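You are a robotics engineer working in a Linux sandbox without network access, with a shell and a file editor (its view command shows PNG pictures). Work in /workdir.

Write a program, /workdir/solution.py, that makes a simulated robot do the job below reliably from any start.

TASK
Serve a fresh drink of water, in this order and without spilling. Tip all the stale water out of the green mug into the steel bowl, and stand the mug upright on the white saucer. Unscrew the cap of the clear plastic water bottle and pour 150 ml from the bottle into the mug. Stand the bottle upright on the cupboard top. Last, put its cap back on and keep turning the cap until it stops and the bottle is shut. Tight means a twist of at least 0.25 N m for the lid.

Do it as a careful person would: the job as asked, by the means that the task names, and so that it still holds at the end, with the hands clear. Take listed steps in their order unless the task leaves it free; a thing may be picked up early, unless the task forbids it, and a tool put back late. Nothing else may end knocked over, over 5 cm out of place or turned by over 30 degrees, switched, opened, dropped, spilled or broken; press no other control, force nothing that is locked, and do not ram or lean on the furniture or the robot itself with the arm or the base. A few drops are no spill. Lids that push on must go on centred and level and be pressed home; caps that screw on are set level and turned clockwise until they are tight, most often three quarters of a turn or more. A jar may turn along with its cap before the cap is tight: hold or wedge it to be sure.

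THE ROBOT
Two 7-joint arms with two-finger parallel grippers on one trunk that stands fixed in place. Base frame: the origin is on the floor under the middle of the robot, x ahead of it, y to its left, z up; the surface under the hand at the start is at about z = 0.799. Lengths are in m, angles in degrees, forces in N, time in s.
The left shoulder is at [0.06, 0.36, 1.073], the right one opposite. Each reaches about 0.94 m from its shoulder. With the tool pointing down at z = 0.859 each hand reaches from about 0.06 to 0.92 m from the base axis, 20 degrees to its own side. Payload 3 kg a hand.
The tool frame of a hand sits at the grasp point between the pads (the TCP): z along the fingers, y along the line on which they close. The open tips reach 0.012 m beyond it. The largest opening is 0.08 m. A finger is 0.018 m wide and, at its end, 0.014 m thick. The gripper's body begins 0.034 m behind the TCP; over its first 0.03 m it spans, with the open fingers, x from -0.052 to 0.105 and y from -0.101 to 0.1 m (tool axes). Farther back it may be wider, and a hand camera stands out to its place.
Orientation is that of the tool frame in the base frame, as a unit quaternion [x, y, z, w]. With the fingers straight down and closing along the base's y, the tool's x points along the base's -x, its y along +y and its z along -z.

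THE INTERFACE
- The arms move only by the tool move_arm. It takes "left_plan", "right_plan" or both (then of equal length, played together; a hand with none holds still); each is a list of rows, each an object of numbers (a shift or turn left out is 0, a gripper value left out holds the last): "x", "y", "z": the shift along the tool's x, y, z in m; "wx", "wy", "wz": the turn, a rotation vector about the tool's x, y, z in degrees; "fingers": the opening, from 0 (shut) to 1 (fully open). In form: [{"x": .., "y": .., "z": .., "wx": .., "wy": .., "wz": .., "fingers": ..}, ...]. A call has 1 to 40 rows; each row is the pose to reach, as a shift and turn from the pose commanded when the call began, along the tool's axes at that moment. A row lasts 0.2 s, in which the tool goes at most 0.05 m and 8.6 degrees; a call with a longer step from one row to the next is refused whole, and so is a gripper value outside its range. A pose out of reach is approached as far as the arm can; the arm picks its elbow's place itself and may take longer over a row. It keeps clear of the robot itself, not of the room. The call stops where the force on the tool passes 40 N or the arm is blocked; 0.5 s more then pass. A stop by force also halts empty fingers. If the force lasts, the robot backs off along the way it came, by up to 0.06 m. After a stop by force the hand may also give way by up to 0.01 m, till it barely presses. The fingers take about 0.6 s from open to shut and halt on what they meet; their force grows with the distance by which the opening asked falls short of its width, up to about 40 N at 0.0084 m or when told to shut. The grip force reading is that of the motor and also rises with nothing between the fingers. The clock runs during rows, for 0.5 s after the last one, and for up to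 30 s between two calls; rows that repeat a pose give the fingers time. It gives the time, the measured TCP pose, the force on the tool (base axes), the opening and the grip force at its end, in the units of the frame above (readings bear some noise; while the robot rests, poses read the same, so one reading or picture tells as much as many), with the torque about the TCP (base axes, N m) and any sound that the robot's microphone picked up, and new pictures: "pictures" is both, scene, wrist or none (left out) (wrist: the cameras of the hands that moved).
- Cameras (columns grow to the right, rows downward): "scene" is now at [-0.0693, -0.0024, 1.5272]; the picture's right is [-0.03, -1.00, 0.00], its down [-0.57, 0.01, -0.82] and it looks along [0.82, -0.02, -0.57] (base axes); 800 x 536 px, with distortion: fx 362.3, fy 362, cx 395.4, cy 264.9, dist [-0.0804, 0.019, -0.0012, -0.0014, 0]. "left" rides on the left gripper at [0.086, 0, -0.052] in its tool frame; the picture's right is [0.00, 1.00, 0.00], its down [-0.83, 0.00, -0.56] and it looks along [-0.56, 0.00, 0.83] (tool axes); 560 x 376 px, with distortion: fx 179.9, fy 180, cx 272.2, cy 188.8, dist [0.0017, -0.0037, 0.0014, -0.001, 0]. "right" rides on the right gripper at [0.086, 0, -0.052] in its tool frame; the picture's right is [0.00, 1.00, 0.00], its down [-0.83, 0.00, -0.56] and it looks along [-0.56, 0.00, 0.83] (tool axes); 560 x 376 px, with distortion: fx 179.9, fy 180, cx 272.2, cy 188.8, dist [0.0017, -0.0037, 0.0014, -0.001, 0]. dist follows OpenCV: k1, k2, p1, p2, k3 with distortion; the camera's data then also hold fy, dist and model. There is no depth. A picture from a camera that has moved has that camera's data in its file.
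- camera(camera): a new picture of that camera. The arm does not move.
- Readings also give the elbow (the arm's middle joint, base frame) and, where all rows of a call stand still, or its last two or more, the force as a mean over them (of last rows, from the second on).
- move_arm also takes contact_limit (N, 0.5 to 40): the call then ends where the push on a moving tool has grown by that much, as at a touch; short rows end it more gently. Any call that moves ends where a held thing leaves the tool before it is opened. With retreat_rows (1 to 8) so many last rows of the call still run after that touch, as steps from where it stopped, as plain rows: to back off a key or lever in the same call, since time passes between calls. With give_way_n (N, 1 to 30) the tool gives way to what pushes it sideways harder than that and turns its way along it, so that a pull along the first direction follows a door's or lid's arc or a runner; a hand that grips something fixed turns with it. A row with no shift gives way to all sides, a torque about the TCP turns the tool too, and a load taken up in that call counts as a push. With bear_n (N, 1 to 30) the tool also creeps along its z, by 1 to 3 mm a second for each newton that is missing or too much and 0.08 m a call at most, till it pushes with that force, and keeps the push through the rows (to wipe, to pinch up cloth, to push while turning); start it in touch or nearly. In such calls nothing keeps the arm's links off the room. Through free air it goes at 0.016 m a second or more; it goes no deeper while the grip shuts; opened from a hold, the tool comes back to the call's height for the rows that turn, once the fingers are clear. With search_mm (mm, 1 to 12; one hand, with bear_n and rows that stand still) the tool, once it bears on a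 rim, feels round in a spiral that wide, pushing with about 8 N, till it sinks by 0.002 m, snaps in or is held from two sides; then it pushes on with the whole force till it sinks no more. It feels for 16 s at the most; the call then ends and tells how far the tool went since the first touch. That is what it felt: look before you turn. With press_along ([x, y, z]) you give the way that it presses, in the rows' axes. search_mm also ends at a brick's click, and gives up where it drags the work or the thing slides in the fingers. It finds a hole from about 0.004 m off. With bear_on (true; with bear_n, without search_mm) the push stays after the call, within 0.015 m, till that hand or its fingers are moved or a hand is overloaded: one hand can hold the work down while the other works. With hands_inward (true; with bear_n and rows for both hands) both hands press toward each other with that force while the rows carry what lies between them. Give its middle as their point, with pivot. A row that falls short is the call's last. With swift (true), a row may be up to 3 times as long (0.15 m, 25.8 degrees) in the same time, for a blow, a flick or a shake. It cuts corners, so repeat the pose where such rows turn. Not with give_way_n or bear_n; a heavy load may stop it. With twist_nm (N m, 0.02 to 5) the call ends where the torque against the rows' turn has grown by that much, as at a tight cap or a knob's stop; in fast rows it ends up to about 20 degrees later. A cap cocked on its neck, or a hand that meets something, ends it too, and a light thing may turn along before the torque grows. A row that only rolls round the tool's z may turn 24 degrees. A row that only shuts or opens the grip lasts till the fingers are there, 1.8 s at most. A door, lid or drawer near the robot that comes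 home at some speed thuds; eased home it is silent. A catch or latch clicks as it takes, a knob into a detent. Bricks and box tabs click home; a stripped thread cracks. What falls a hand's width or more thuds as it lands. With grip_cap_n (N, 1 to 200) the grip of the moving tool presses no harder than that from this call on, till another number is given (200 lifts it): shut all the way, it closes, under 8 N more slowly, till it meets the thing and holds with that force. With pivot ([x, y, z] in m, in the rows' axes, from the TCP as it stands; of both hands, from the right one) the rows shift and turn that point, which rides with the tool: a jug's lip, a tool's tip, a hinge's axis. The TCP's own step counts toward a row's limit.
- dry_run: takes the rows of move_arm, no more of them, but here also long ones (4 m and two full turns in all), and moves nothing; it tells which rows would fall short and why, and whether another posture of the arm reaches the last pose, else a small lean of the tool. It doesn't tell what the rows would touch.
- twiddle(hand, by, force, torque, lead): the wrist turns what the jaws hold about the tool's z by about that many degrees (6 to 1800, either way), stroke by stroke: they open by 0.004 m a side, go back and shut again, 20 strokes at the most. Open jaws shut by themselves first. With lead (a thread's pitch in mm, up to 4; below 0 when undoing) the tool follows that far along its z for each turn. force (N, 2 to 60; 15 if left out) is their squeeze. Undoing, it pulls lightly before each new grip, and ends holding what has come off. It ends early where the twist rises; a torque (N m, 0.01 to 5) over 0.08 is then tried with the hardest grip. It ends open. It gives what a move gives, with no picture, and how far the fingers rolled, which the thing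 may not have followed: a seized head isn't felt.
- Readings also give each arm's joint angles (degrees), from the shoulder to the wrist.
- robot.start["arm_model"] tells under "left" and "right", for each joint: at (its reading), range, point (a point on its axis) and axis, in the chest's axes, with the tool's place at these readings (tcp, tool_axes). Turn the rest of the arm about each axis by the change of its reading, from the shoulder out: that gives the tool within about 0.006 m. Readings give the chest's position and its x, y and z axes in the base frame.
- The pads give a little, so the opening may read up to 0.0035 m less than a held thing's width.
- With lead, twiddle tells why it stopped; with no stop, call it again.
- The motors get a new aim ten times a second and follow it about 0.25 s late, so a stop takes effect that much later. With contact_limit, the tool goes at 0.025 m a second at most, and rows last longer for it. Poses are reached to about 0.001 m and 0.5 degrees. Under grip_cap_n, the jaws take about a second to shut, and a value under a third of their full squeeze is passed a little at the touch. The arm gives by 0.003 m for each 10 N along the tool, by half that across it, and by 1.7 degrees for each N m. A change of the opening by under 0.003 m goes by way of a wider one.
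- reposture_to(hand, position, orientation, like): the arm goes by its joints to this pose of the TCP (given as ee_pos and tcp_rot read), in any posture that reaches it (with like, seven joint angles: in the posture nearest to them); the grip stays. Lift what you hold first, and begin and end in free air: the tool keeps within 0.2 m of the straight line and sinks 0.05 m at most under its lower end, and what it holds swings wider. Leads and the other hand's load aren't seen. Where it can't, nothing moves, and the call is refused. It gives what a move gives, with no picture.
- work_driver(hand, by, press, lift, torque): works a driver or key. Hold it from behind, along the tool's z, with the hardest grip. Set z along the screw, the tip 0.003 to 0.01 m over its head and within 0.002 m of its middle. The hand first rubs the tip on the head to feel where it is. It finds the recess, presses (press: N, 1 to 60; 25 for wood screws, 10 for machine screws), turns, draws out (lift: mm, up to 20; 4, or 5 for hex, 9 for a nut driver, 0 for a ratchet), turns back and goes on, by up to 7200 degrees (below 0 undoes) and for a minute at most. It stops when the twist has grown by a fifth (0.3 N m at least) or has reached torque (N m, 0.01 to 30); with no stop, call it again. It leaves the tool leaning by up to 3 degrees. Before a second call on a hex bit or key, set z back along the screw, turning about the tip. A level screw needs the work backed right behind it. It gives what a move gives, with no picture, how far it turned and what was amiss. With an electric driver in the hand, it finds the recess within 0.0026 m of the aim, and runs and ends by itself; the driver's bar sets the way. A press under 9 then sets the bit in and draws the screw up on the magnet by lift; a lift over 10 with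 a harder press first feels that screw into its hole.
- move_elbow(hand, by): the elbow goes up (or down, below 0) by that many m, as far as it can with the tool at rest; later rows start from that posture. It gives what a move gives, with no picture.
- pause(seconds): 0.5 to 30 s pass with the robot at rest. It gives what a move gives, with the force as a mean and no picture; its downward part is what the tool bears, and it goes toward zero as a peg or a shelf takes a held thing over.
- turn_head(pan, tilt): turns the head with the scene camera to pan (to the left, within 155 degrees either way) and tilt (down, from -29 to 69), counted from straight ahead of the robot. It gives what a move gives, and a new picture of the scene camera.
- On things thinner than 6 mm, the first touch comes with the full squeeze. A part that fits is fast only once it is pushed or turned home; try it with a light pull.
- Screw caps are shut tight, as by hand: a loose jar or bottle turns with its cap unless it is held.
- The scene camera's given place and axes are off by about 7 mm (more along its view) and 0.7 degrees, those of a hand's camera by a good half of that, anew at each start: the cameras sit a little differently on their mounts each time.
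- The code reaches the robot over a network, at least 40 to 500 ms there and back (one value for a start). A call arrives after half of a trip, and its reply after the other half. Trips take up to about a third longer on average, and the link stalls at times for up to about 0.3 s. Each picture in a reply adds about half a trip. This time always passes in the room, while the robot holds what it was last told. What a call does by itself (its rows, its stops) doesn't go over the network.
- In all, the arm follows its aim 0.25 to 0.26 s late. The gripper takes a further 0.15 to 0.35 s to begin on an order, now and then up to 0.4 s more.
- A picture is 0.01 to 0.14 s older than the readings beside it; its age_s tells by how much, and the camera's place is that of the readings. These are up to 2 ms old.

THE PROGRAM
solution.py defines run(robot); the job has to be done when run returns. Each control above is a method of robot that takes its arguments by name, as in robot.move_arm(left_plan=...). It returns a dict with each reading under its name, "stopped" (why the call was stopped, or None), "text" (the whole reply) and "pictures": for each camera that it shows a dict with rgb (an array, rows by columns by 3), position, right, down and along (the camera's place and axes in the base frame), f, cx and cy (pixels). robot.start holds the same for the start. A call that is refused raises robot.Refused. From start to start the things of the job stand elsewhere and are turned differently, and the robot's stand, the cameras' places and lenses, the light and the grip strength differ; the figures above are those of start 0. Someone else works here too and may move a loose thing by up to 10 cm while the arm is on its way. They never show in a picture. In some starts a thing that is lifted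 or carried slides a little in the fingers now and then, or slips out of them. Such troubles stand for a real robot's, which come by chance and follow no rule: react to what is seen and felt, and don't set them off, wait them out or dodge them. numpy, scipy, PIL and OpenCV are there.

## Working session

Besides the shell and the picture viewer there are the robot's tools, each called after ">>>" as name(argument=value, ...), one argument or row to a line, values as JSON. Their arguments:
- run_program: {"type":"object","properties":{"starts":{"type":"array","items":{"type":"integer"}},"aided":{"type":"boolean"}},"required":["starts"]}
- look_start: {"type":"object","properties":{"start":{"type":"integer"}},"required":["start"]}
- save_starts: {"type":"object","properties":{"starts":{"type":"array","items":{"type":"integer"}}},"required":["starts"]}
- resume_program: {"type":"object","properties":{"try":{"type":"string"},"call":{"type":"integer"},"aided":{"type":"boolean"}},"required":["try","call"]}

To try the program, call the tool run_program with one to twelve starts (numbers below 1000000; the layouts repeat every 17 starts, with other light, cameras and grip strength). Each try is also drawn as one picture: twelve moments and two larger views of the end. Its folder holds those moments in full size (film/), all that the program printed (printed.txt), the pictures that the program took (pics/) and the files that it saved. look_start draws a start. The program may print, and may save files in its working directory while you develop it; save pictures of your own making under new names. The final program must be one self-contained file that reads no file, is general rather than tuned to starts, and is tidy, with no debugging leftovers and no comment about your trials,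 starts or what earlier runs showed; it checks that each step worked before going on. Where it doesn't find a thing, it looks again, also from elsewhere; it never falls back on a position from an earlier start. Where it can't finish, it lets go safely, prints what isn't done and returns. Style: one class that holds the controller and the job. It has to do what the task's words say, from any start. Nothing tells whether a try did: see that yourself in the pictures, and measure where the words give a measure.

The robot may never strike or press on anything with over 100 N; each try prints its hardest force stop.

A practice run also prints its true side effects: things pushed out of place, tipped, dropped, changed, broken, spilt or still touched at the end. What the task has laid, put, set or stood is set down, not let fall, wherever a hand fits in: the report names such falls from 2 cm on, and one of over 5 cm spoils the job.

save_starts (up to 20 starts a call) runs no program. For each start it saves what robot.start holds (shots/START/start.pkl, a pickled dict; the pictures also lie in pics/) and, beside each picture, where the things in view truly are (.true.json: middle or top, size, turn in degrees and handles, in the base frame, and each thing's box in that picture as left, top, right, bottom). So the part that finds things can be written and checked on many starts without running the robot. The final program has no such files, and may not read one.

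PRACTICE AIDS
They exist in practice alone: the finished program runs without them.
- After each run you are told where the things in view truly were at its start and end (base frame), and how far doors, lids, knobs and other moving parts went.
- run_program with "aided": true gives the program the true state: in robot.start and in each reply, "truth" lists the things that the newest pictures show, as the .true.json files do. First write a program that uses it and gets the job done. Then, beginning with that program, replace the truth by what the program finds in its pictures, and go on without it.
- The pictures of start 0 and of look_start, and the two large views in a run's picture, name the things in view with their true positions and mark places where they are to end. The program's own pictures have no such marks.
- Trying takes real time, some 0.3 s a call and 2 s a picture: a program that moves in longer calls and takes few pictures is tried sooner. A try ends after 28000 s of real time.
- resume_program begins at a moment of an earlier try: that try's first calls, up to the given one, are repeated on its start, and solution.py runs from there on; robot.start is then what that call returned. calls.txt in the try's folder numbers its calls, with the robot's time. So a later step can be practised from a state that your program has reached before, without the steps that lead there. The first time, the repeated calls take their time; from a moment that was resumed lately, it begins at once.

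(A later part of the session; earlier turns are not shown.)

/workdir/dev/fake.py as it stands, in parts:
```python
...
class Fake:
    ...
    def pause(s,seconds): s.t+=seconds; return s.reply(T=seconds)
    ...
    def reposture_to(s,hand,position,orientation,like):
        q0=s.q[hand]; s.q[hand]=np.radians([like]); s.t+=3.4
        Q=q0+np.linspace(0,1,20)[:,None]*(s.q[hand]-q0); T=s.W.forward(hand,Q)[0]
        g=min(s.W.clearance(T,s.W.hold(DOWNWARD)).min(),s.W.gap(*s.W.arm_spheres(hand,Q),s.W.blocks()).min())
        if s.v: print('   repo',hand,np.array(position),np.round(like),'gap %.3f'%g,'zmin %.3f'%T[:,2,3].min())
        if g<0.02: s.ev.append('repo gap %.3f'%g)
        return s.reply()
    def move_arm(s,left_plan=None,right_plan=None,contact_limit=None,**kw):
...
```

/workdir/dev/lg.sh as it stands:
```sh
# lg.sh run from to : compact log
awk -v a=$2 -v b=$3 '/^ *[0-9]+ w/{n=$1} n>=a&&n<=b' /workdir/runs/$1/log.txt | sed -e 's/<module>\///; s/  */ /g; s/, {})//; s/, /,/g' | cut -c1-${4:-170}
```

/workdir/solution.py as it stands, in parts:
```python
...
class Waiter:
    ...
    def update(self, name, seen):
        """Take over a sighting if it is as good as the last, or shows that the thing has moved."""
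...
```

```bash
cd /workdir/dev; bash lg.sh 009_start37 50 70 200 | grep "^ water\|grip\|set_down" | cut -c1-140;  bash lg.sh 009_start37 107 132 200 | grep "^ water\|move\|twid" | cut -c1-140; echo;  bash lg.sh 010_start44 128 152 200 | grep "^ water\| l p" | cut -c1-140
```

```text
 54 w 381 t 132.9 move_arm take/close/grip l p[0.6666,0.3571,0.8712] q[-13,31,1,131,137,76,12] F[1.2,0.2,0.9] w0.0592
 water bottle ([0.667,0.356,0.93],172.0,0
 water bottle ([0.645,0.076,0.931],152.0,0
 60 w 421 t 144.7 move_arm stand_bottle/put_down/set_down l p[0.6445,0.0757,0.871] q[2,36,15,124,142,68,6] F[-0.9,-0.2,-4.4] w0.0589 STOP st
 water bottle ([0.645,0.075,0.907],149.0,0
 61 w 424 t 145.8 move_arm stand_bottle/put_down/set_down l p[0.6449,0.0765,0.8709] q[2,36,15,124,142,68,6] F[-1.0,0.2,-1.5] w0.0589
 water bottle ([0.645,0.076,0.906],149.0,0
 62 w 428 t 147.2 move_arm hold_bottle/stand_bottle/grip l p[0.6448,0.0765,0.87] q[2,36,15,124,141,68,6] F[-0.3,0.6,0.1] w0.0798
 64 w 434 t 150.3 move_arm stand_bottle/close/grip l p[0.6452,0.0764,0.8705] q[2,36,15,124,141,68,6] F[0.3,0.0,0.0] w0.0620
 65 w 444 t 152.9 reposture grip_cap/come_down/reposture r p[0.6054,0.0468,1.1998] q[10,30,41,65,-19,92,1] F[0.4,-0.1,-0.9] w0.0799
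 66 w 452 t 155.8 move_arm grip_cap/come_down/travel r p[0.6449,0.0738,1.0512] q[13,40,36,70,-23,77,2] F[0.5,0.0,0.2] w0.0601
 67 w 455 t 155.8 camera unscrew/grip_cap/bottle_top 
 68 w 459 t 157.5 move_arm unscrew/grip_cap r p[0.6458,0.0767,1.0415] q[12,41,38,71,-25,76,4] F[-0.5,0.4,0.3] w0.0601
 water bottle ([0.645,0.076,0.907],149.0,0
 69 w 465 t 159.6 move_arm unscrew/grip_cap r p[0.6462,0.077,1.015] q[12,42,37,73,-25,73,4] F[-0.1,-0.5,-0.4] w0.0601
 70 w 472 t 161.6 move_arm unscrew/grip_cap/grip r p[0.6461,0.0771,1.0147] q[12,42,37,73,-25,73,4] F[-0.9,0.3,1.1] w0.0306
107 w1832 t 412.4 move_arm _run_code/fill_mug l p[0.5324,-0.1998,0.9166] q[20,41,26,108,137,54,10] F[0.1,0.5,-2.8] w0.0590
 water bottle ([0.533,-0.198,0.953],128.0,0
108 w1846 t 417.1 move_arm stand_bottle/put_down/carry l p[0.644,0.0767,0.8959] q[0,32,17,126,142,66,7] F[-0.1,0.4,-2.2] w0.0591
 water bottle ([0.644,0.078,0.932],153.0,0
109 w1854 t 420.2 move_arm stand_bottle/put_down/set_down l p[0.6446,0.0767,0.8707] q[2,36,15,124,142,68,6] F[-0.1,-0.7,-2.6] w0.0591 STOP s
 water bottle ([0.645,0.078,0.907],153.0,0
110 w1856 t 421.3 move_arm stand_bottle/put_down/set_down l p[0.6447,0.0765,0.8706] q[2,36,15,124,142,68,6] F[-0.2,0.6,-0.3] w0.0591
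111 w1862 t 423.7 move_arm fill_mug/stand_bottle/grip l p[0.6444,0.0765,0.8709] q[2,36,15,124,142,68,6] F[-1.3,-0.4,-0.3] w0.0801
 water bottle ([0.636,0.073,0.907],155.0,1
112 w1864 t 424.8 move_arm fill_mug/stand_bottle l p[0.645,0.076,0.8708] q[2,36,15,124,142,68,6] F[-3.7,-1.0,8.7] w0.0801
 water bottle ([0.637,0.072,0.907],155.0,0
113 w1871 t 426.8 move_arm stand_bottle/close/grip l p[0.645,0.076,0.8704] q[2,36,15,124,142,68,6] F[-2.4,0.4,5.8] w0.0587
 water bottle ([0.646,0.076,0.906],151.0,0
115 w1894 t 434.0 move_arm replace_cap/come_down/travel r p[0.645,0.0756,1.0536] q[7,44,47,69,-31,79,-194] F[0.0,-0.1,-0.5] w0.0306
117 w1902 t 436.3 move_arm replace_cap/seat_cap r p[0.6449,0.0739,1.0339] q[6,44,46,72,-31,77,-194] F[0.7,-0.1,-0.1] w0.0306
118 w1909 t 438.5 move_arm replace_cap/seat_cap r p[0.6441,0.0744,1.0249] q[6,44,46,73,-31,76,-194] F[0.2,-0.1,-0.7] w0.0306 STOP stopped in
119 w1918 t 441.3 move_arm replace_cap/start_thread r p[0.6449,0.0755,1.0174] q[15,40,32,74,-20,72,-108] F[1.8,0.0,4.4] w0.0306
 water bottle ([0.645,0.076,0.907],151.0,0
120 w1927 t 443.9 move_arm replace_cap/start_thread r p[0.6454,0.0754,1.0167] q[24,37,17,74,-11,70,-23] F[0.7,1.3,5.7] w0.0306
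121 w1937 t 446.6 move_arm replace_cap/start_thread r p[0.645,0.0749,1.0155] q[35,36,3,75,-2,69,62] F[1.8,2.2,5.7] w0.0306
122 w1943 t 448.5 move_arm replace_cap/lift_cap r p[0.6457,0.0743,1.0169] q[34,36,3,75,-2,69,62] F[0.6,0.2,-2.1] w0.0306 STOP stopped in row
 water bottle ([0.646,0.075,0.908],151.0,1
123 w1946 t 449.5 move_arm replace_cap/lift_cap r p[0.6448,0.0752,1.0162] q[35,36,3,75,-2,69,62] F[1.2,-0.6,2.0] w0.0306
 water bottle ([0.645,0.076,0.907],151.0,0
124 w1985 t 463.4 twiddle replace_cap/turn_tight r p[0.6453,0.0749,1.0164] q[38,36,-1,75,1,69,87] F[-0.3,-0.2,0.3] w0.0476 STOP the twist at
 water bottle ([0.646,0.075,0.908],150.0,0
125 w1991 t 464.9 move_arm free_hand/let_go/grip r p[0.6454,0.0749,1.0164] q[38,36,-1,75,1,69,87] F[0.4,-0.7,0.3] w0.0596
126 w1998 t 466.8 move_arm clear_hands/free_hand/let_go r p[0.6445,0.0732,1.0767] q[37,34,-1,69,1,77,87] F[-0.4,-0.3,-1.0] w0.0596
127 w2010 t 469.5 move_arm free_hand/rise/travel r p[0.6064,0.0453,1.1993] q[38,25,-1,65,0,90,88] F[-0.4,-0.3,0.3] w0.0596
128 w2015 t 471.0 move_arm free_hand/let_go/grip l p[0.6453,0.0753,0.8718] q[2,36,15,124,142,68,5] F[-0.2,-0.4,-2.7] w0.0801
 water bottle ([0.637,0.072,0.907],155.0,0
129 w2021 t 472.9 move_arm clear_hands/free_hand/let_go l p[0.6069,0.1223,0.8717] q[-2,31,14,134,138,73,5] F[0.3,-0.6,-2.6] w0.0801
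 water bottle ([0.599,0.119,0.907],155.0,1
130 w2031 t 477.6 move_arm free_hand/rise/travel l p[0.6078,0.1221,1.2001] q[-1,-12,17,134,130,47,44] F[0.5,0.6,-0.8] w0.0801
 water bottle ([0.598,0.118,0.906],150.0,0

128 w3611 t 512.1 move_arm stand_bottle/put_down/carry l p[0.6424,0.078,0.8967] q[1,32,16,126,142,66,7] F[0.4,-0.4,-4.0] w0.0590
 water bottle ([0.643,0.077,0.932],-159.0,0
129 w3618 t 514.9 move_arm stand_bottle/put_down/set_down l p[0.644,0.0775,0.8715] q[1,36,16,124,141,68,6] F[0.4,-1.1,-2.2] w0.0590 STOP sto
 water bottle ([0.644,0.077,0.907],-159.0,0
130 w3620 t 515.9 move_arm stand_bottle/put_down/set_down l p[0.6441,0.0774,0.8713] q[1,36,16,124,141,68,6] F[-0.5,0.6,-1.0] w0.0590
131 w3628 t 517.2 move_arm stand_bottle/stand_bottle/grip l p[0.644,0.0776,0.871] q[1,36,16,124,141,68,6] F[-0.9,1.4,3.4] w0.0802
 water bottle ([0.641,0.067,0.907],-170.0,0
132 w3633 t 518.1 move_arm fill_mug/stand_bottle/stand_bottle l p[0.6433,0.0777,0.8681] q[1,36,16,124,141,68,5] F[-0.3,-0.2,-0.4] w0.0802
 water bottle ([0.641,0.067,0.906],-170.0,0
133 w3638 t 520.0 move_arm stand_bottle/close/grip l p[0.6435,0.0773,0.8691] q[1,36,16,124,141,68,5] F[0.4,0.9,-1.0] w0.0601
 water bottle ([0.647,0.072,0.906],-169.0,0
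 water bottle ([0.647,0.072,0.906],-170.0,0
 water bottle ([0.647,0.073,0.907],-170.0,0
 water bottle ([0.648,0.073,0.908],-169.0,0
 water bottle ([0.647,0.074,0.907],-169.0,1
 water bottle ([0.647,0.073,0.908],-170.0,1
150 w3824 t 573.3 move_arm free_hand/let_go/grip l p[0.6441,0.0774,0.8715] q[1,36,16,124,141,68,5] F[0.4,0.0,0.4] w0.0798
 water bottle ([0.648,0.072,0.906],-170.0,0
151 w3826 t 575.0 move_arm clear_hands/free_hand/let_go l p[0.605,0.1238,0.8712] q[-3,31,14,134,138,73,5] F[0.7,-0.3,-0.9] w0.0798
152 w3832 t 579.6 move_arm free_hand/rise/travel l p[0.6049,0.1224,1.2008] q[-1,-13,18,134,130,47,44] F[-0.2,0.0,0.5] w0.0798
```

```bash
cd /workdir/dev; cat > x1.py <<'E'
import numpy as np, cv2
def run(robot):
    def show(tag, r):
        T = r.get('truth') or []
        T = T['things'] if isinstance(T, dict) else T
        b = [(t['centre'], t['yaw'], t['tilt']) for t in T if t['name'] == 'water bottle']
        print(tag, b, 'L', r['left_ee_pos'], r.get('left_mean force'), r['left_gripper_width'], r['left_grip_force'], 'R', r.get('right_mean force'), r['stopped'], [l for l in r['text'].split('\n') if l.startswith('heard')])
    def do(tag, **kw):
        r = robot.move_arm(**kw)
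        if r['stopped']: print('   ', r['stopped'][:80])
        show(tag, robot.pause(seconds=1))
    show('start', robot.pause(seconds=1))
    do('cap', right_plan=[{'fingers': 0}])
    do('press', right_plan=[{}] * 8, bear_n=15, bear_on=True)
    do('open', left_plan=[{'fingers': 1}])
    cv2.imwrite('open.png', robot.camera(camera='left')['pictures']['left']['rgb'][..., ::-1])
    do('back', left_plan=[{'z': -0.006 * k} for k in range(1, 11)], contact_limit=12)
    do('free', right_plan=[{'fingers': 0.75}])
E
cp x1.py ../solution.py
```

```text
(no output)
```

>>> resume_program(
  try="010_start47",
  call=124,
  aided=true,
)

```text
start 47: the program ran to its end; ended at 534 s after 12 calls; force stops 0; side effects: water/cap is still touched; picture: runs/011_start47/film.png
truly, at the start (base frame, m): mug middle [0.692, 0.008, 0.847], turned 47.0 degrees; steel bowl middle [0.91, -0.056, 0.835], turned -165.0 degrees; saucer middle [0.667, -0.206, 0.81], turned 180.0 degrees; water bottle middle [0.607, 0.159, 0.906], turned 10.0 degrees; cupboard top top [0.791, -0.2, 0.8], turned -90.0 degrees; lid middle [0.607, 0.159, 1.01], turned 10.0 degrees; kettle lid middle [0.832, 0.244, 1.015], turned to -0.0 degrees (shut 0.0, open 82.0); kettle switch middle [0.735, 0.192, 0.838], turned to 0.0 degrees (shut 0.0, open 14.0); kettle middle [0.831, 0.216, 0.914], turned -90.0 degrees; box lid middle [0.711, -0.37, 0.897], turned -90.0 degrees; kettle base middle [0.831, 0.248, 0.811], turned -90.0 degrees; gift box middle [0.711, -0.37, 0.848], turned -90.0 degrees; kettle base plug middle [1.008, 0.34, 0.94], turned -90.0 degrees
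truly, at the end (base frame, m): mug middle [0.681, -0.197, 0.854], turned 34.0 degrees; steel bowl middle [0.91, -0.056, 0.835], turned -165.0 degrees; saucer middle [0.667, -0.206, 0.81], turned 180.0 degrees; water bottle middle [0.63, 0.072, 0.908], turned 14.0 degrees; cupboard top top [0.791, -0.2, 0.8], turned -90.0 degrees; lid middle [0.622, 0.068, 1.014], turned 77.0 degrees; kettle switch middle [0.735, 0.192, 0.838], turned to 0.0 degrees (shut 0.0, open 14.0); kettle middle [0.831, 0.216, 0.914], turned -90.0 degrees; kettle lid middle [0.832, 0.244, 1.015], turned to -0.0 degrees (shut 0.0, open 82.0); kettle base middle [0.831, 0.248, 0.811], turned -90.0 degrees; left cupboard door middle [0.565, 0.099, 0.441], turned to 0.0 degrees (shut 0.0, open 108.0)
truly, parts that move: kettle lid turns from 0 (shut) to 82 (open) degrees: -0 at the start, -0 to -0 on the way, -0 at the end; kettle switch turns from 0 (shut) to 14 (open) degrees: 0 at the start, 0 to 0 on the way, 0 at the end; dial turns from 0 (shut) to 355 (open) degrees: 0 at the start, 0 to 0 on the way, 0 at the end; left cupboard door turns from 0 (shut) to 108 (open) degrees: 0 at the start, 0 to 0 on the way, 0 at the end; surface cleaner bottle trigger turns from 0 (shut) to 20 (open) degrees: -0 at the start, -0 to -0 on the way, -0 at the end
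start [([0.641, 0.077, 0.907], 14.0, 0)] L [0.6425, 0.076, 0.8705] [0.03, 0.05, 0.22] 0.0584 49.5 R [0.06, 0.24, 0.09] None []
cap [([0.641, 0.077, 0.907], 14.0, 0)] L [0.6425, 0.076, 0.8705] [-0.21, -0.01, 0.11] 0.0584 49.9 R [0.05, -0.05, 0.06] None []
press [([0.641, 0.077, 0.907], 14.0, 0)] L [0.6425, 0.076, 0.8705] [1.34, 0.39, 0.05] 0.0584 49.4 R [-1.61, -0.31, 14.59] None []
open [([0.64, 0.076, 0.907], 14.0, 1)] L [0.6421, 0.0758, 0.8708] [0.46, 0.42, -0.01] 0.0796 0.0 R [-1.68, -1.15, 14.81] None []
back [([0.64, 0.076, 0.907], 14.0, 1)] L [0.6036, 0.1217, 0.8717] [-0.07, -0.07, 0.11] 0.0796 0.0 R [-1.74, -1.11, 14.75] None []
free [([0.63, 0.072, 0.908], 14.0, 5)] L [0.6036, 0.1217, 0.8716] [0.02, -0.14, -0.12] 0.0796 0.1 R [-0.03, -0.12, 14.01] None []
```

```bash
cd /workdir/dev; cat > x2.py <<'E'
import numpy as np, cv2, time
from scipy.spatial.transform import Rotation as Rot
FORCES = [200] * 24
def run(robot):
    S = {}; rng = np.random.default_rng(int(time.time() * 1000) % 99999)
    def upd(r):
        S.update(r); T = r.get('truth') or []
        for t in (T['things'] if isinstance(T, dict) else T):
            if t['name'] == 'water bottle': S['b'] = np.array(t['centre']); S['yaw'] = t['yaw']; S['tilt'] = t['tilt']
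        return r
    def pose():
        P = np.eye(4); P[:3, 3] = S['left_ee_pos']; P[:3, :3] = Rot.from_quat(S['left_tcp_rot']).as_matrix(); return P
    def target(p, heading, roll=0):
        P = np.eye(4); P[:3, 3] = p
        P[:3, :3] = (Rot.from_euler('z', heading, degrees=True) * Rot.from_euler('x', -roll, degrees=True) * Rot.from_euler('y', 90, degrees=True) * Rot.from_euler('z', 180, degrees=True)).as_matrix(); return P
    def go(P, **kw):
        D = np.linalg.inv(pose()) @ P; w = Rot.from_matrix(D[:3, :3]).as_rotvec(degrees=True)
        n = int(max(np.linalg.norm(D[:3, 3]) / 0.015, np.linalg.norm(w) / 8)) + 1
        return upd(robot.move_arm(left_plan=[dict(zip(('x', 'y', 'z', 'wx', 'wy', 'wz'), (np.r_[D[:3, 3], w] * k / n).tolist())) for k in range(1, n + 1)], **kw))
    def rel(): return ((np.linalg.inv(pose()) @ np.r_[S['b'], 1])[:3] * 1000).round().tolist()
    def show(tag):
        upd(robot.pause(seconds=0.5)); print('   ', tag, rel(), S['b'].tolist(), S['yaw'], S['tilt'], S['left_mean force'], S['left_gripper_width'])
    upd(robot.pause(seconds=0.5))
    upd(robot.move_arm(right_plan=[{'z': -0.02 * k, 'fingers': 0.8} for k in range(1, 6)]))
    upd(robot.reposture_to(hand='right', position=[0.65, -0.35, 1.2], orientation=S['right_tcp_rot']))
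    upd(robot.move_arm(left_plan=[{'fingers': 1}]))
    for i, F in enumerate(FORCES):
        h = rng.uniform(-62, -42); p = np.r_[S['b'][:2] - 0.001 * np.array([np.cos(np.radians(h)), np.sin(np.radians(h))]), 0.87]
        go(target(p, h))
        r = upd(robot.move_arm(left_plan=[{'fingers': 0}], grip_cap_n=F)); w0 = S['left_gripper_width']
        q = np.r_[0.64, 0.09, 0.93]
        go(target(q, h)); go(target(q, h, 50)); upd(robot.pause(seconds=3)); go(target(q, h))
        go(target(q - (0, 0, 0.05), h)); go(target(q - (0, 0, 0.07), h), contact_limit=3); w1 = S['left_gripper_width']; b = S['b'].copy(); g = S['left_grip_force']
        upd(robot.move_arm(left_plan=[{'fingers': 1}])); d = np.linalg.norm(S['b'] - b)
        print(i, F, g, w0, w1, 'moved %.0f' % (d * 1000), rel(), [l for l in r['text'].split('\n') if l.startswith('heard')])
        if S['tilt'] > 10: return
        if d > 0.005:
            show('stuck'); cv2.imwrite('stuck%d.png' % i, robot.camera(camera='left')['pictures']['left']['rgb'][..., ::-1])
            P = pose(); side = -np.sign(rel()[1])
            def sh(x=0, y=0, z=0): D = np.eye(4); D[:3, 3] = x, y, z; return P @ D
            for tag, D in (('down', dict(x=-0.008)), ('ahead', dict(z=0.008)), ('up', dict(x=0.006))):
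                go(sh(**D), contact_limit=15); show(tag); go(sh(y=-0.005 * side)); show('probe'); go(P)
                if abs(rel()[1]) < 9 and tag != 'x': pass
E
cp x2.py ../solution.py
```

```text
(no output)
```

>>> resume_program(
  try="010_start47",
  call=124,
  aided=true,
)

```text
start 47: the program ran to its end; ended at 961 s after 288 calls; force stops 1, the hardest at 53 N; side effects: none; picture: runs/012_start47/film.png
truly, at the start (base frame, m): mug middle [0.692, 0.008, 0.847], turned 47.0 degrees; steel bowl middle [0.91, -0.056, 0.835], turned -165.0 degrees; saucer middle [0.667, -0.206, 0.81], turned 180.0 degrees; water bottle middle [0.607, 0.159, 0.906], turned 10.0 degrees; cupboard top top [0.791, -0.2, 0.8], turned -90.0 degrees; lid middle [0.607, 0.159, 1.01], turned 10.0 degrees; kettle lid middle [0.832, 0.244, 1.015], turned to -0.0 degrees (shut 0.0, open 82.0); kettle switch middle [0.735, 0.192, 0.838], turned to 0.0 degrees (shut 0.0, open 14.0); kettle middle [0.831, 0.216, 0.914], turned -90.0 degrees; box lid middle [0.711, -0.37, 0.897], turned -90.0 degrees; kettle base middle [0.831, 0.248, 0.811], turned -90.0 degrees; gift box middle [0.711, -0.37, 0.848], turned -90.0 degrees; kettle base plug middle [1.008, 0.34, 0.94], turned -90.0 degrees
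truly, at the end (base frame, m): mug middle [0.681, -0.197, 0.854], turned 34.0 degrees; steel bowl middle [0.91, -0.056, 0.835], turned -165.0 degrees; saucer middle [0.667, -0.206, 0.81], turned 180.0 degrees; water bottle middle [0.641, 0.089, 0.906], turned 22.0 degrees; cupboard top top [0.791, -0.2, 0.8], turned -90.0 degrees; kettle switch middle [0.735, 0.192, 0.838], turned to 0.0 degrees (shut 0.0, open 14.0); lid middle [0.641, 0.089, 1.013], turned 86.0 degrees; kettle middle [0.831, 0.216, 0.914], turned -90.0 degrees; kettle base middle [0.831, 0.248, 0.811], turned -90.0 degrees; kettle lid middle [0.832, 0.244, 1.015], turned to -0.0 degrees (shut 0.0, open 82.0); box lid middle [0.711, -0.37, 0.897], turned -90.0 degrees; gift box middle [0.711, -0.37, 0.848], turned -90.0 degrees; kettle base cord middle [0.971, 0.318, 0.831]; tongs middle [0.844, -0.395, 0.815], turned -90.0 degrees; left cupboard door middle [0.565, 0.099, 0.441], turned to 0.0 degrees (shut 0.0, open 108.0); kettle base plug middle [1.008, 0.34, 0.94], turned -90.0 degrees
truly, parts that move: kettle lid turns from 0 (shut) to 82 (open) degrees: -0 at the start, -0 to -0 on the way, -0 at the end; kettle switch turns from 0 (shut) to 14 (open) degrees: 0 at the start, 0 to 0 on the way, 0 at the end; dial turns from 0 (shut) to 355 (open) degrees: 0 at the start, 0 to 0 on the way, 0 at the end; left cupboard door turns from 0 (shut) to 108 (open) degrees: 0 at the start, 0 to 0 on the way, 0 at the end; surface cleaner bottle trigger turns from 0 (shut) to 20 (open) degrees: -0 at the start, -0 to -0 on the way, -0 at the end
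64 moved 1 [36.0, -0.0, 2.0] []
11 200 51.7 0.0567 0.0561 moved 1 [36.0, 0.0, 3.0] []
12 200 50.4 0.057 0.0568 moved 1 [36.0, -0.0, -0.0] []
13 200 52.8 0.056 0.056 moved 1 [36.0, -0.0, 3.0] []
14 200 52.3 0.0578 0.0574 moved 11 [37.0, 10.0, -2.0] []
    stuck [37.0, 9.0, -2.0] [0.631, 0.087, 0.907] 29.0 0 [-0.56, -0.31, 0.17] 0.0802
    down [44.0, 9.0, -2.0] [0.632, 0.087, 0.906] 28.0 0 [-0.09, -0.08, -0.11] 0.0802
    probe [36.0, 3.0, -1.0] [0.632, 0.087, 0.906] 28.0 0 [0.15, 0.18, 0.27] 0.0802
    ahead [35.0, 8.0, -2.0] [0.635, 0.081, 0.906] 28.0 0 [-0.35, 0.52, 0.46] 0.0802
    probe [36.0, 4.0, 5.0] [0.635, 0.081, 0.906] 28.0 0 [0.01, -0.04, 0.11] 0.0802
    up [30.0, 9.0, 4.0] [0.635, 0.081, 0.906] 28.0 0 [-0.47, -0.23, 0.45] 0.0802
    probe [36.0, 4.0, 5.0] [0.635, 0.081, 0.906] 28.0 0 [0.3, -0.13, 0.22] 0.0802
15 200 49.9 0.0579 0.0574 moved 10 [36.0, 9.0, -2.0] []
    stuck [36.0, 9.0, -3.0] [0.631, 0.086, 0.907] 34.0 0 [-1.35, -0.46, 1.08] 0.0797
    down [37.0, 8.0, -1.0] [0.632, 0.086, 0.907] 33.0 0 [-0.59, -0.71, 0.14] 0.0799
    probe [35.0, 3.0, -3.0] [0.632, 0.086, 0.906] 34.0 0 [-0.06, 0.15, 0.05] 0.0798
    ahead [36.0, 8.0, -2.0] [0.636, 0.081, 0.907] 31.0 0 [-0.39, 0.5, -0.58] 0.0798
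    probe [35.0, 3.0, 4.0] [0.636, 0.081, 0.906] 31.0 0 [-0.27, -0.22, 0.18] 0.0798
    up [30.0, 8.0, 5.0] [0.636, 0.081, 0.906] 31.0 0 [0.0, -0.3, 0.07] 0.0798
    probe [35.0, 3.0, 5.0] [0.636, 0.081, 0.906] 31.0 0 [-0.14, 0.14, 0.03] 0.0798
16 200 52.9 0.0563 0.0563 moved 1 [36.0, -0.0, 1.0] []
17 200 53.6 0.0569 0.0569 moved 1 [37.0, -0.0, 1.0] []
18 200 50.2 0.0569 0.0565 moved 1 [36.0, -0.0, 2.0] []
19 200 53.1 0.0576 0.0576 moved 1 [36.0, 0.0, 2.0] []
20 200 52.8 0.0567 0.0567 moved 1 [36.0, -0.0, 1.0] []
21 200 49.7 0.0577 0.0572 moved 9 [37.0, -9.0, -2.0] []
    stuck [37.0, -9.0, -1.0] [0.646, 0.098, 0.907] 21.0 0 [1.34, 0.84, 0.96] 0.0804
    down [44.0, -10.0, -1.0] [0.646, 0.098, 0.906] 21.0 0 [0.14, 0.19, 0.28] 0.0804
    probe [36.0, -5.0, -2.0] [0.646, 0.098, 0.906] 21.0 0 [-0.01, 0.25, -0.01] 0.0804
    ahead [35.0, -9.0, -2.0] [0.651, 0.093, 0.906] 22.0 0 [-0.41, 0.69, 0.71] 0.0804
    probe [37.0, -5.0, 6.0] [0.651, 0.093, 0.906] 22.0 0 [0.33, -0.08, 0.28] 0.0804
    up [30.0, -9.0, 5.0] [0.651, 0.093, 0.906] 22.0 0 [-0.06, 0.13, 0.08] 0.0804
    probe [36.0, -4.0, 6.0] [0.651, 0.093, 0.906] 22.0 0 [0.15, -0.42, 0.11] 0.0804
22 200 52.2 0.0575 0.0575 moved 1 [37.0, -1.0, 0.0] []
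23 200 53.2 0.0575 0.0575 moved 1 [36.0, -0.0, 2.0] []
```

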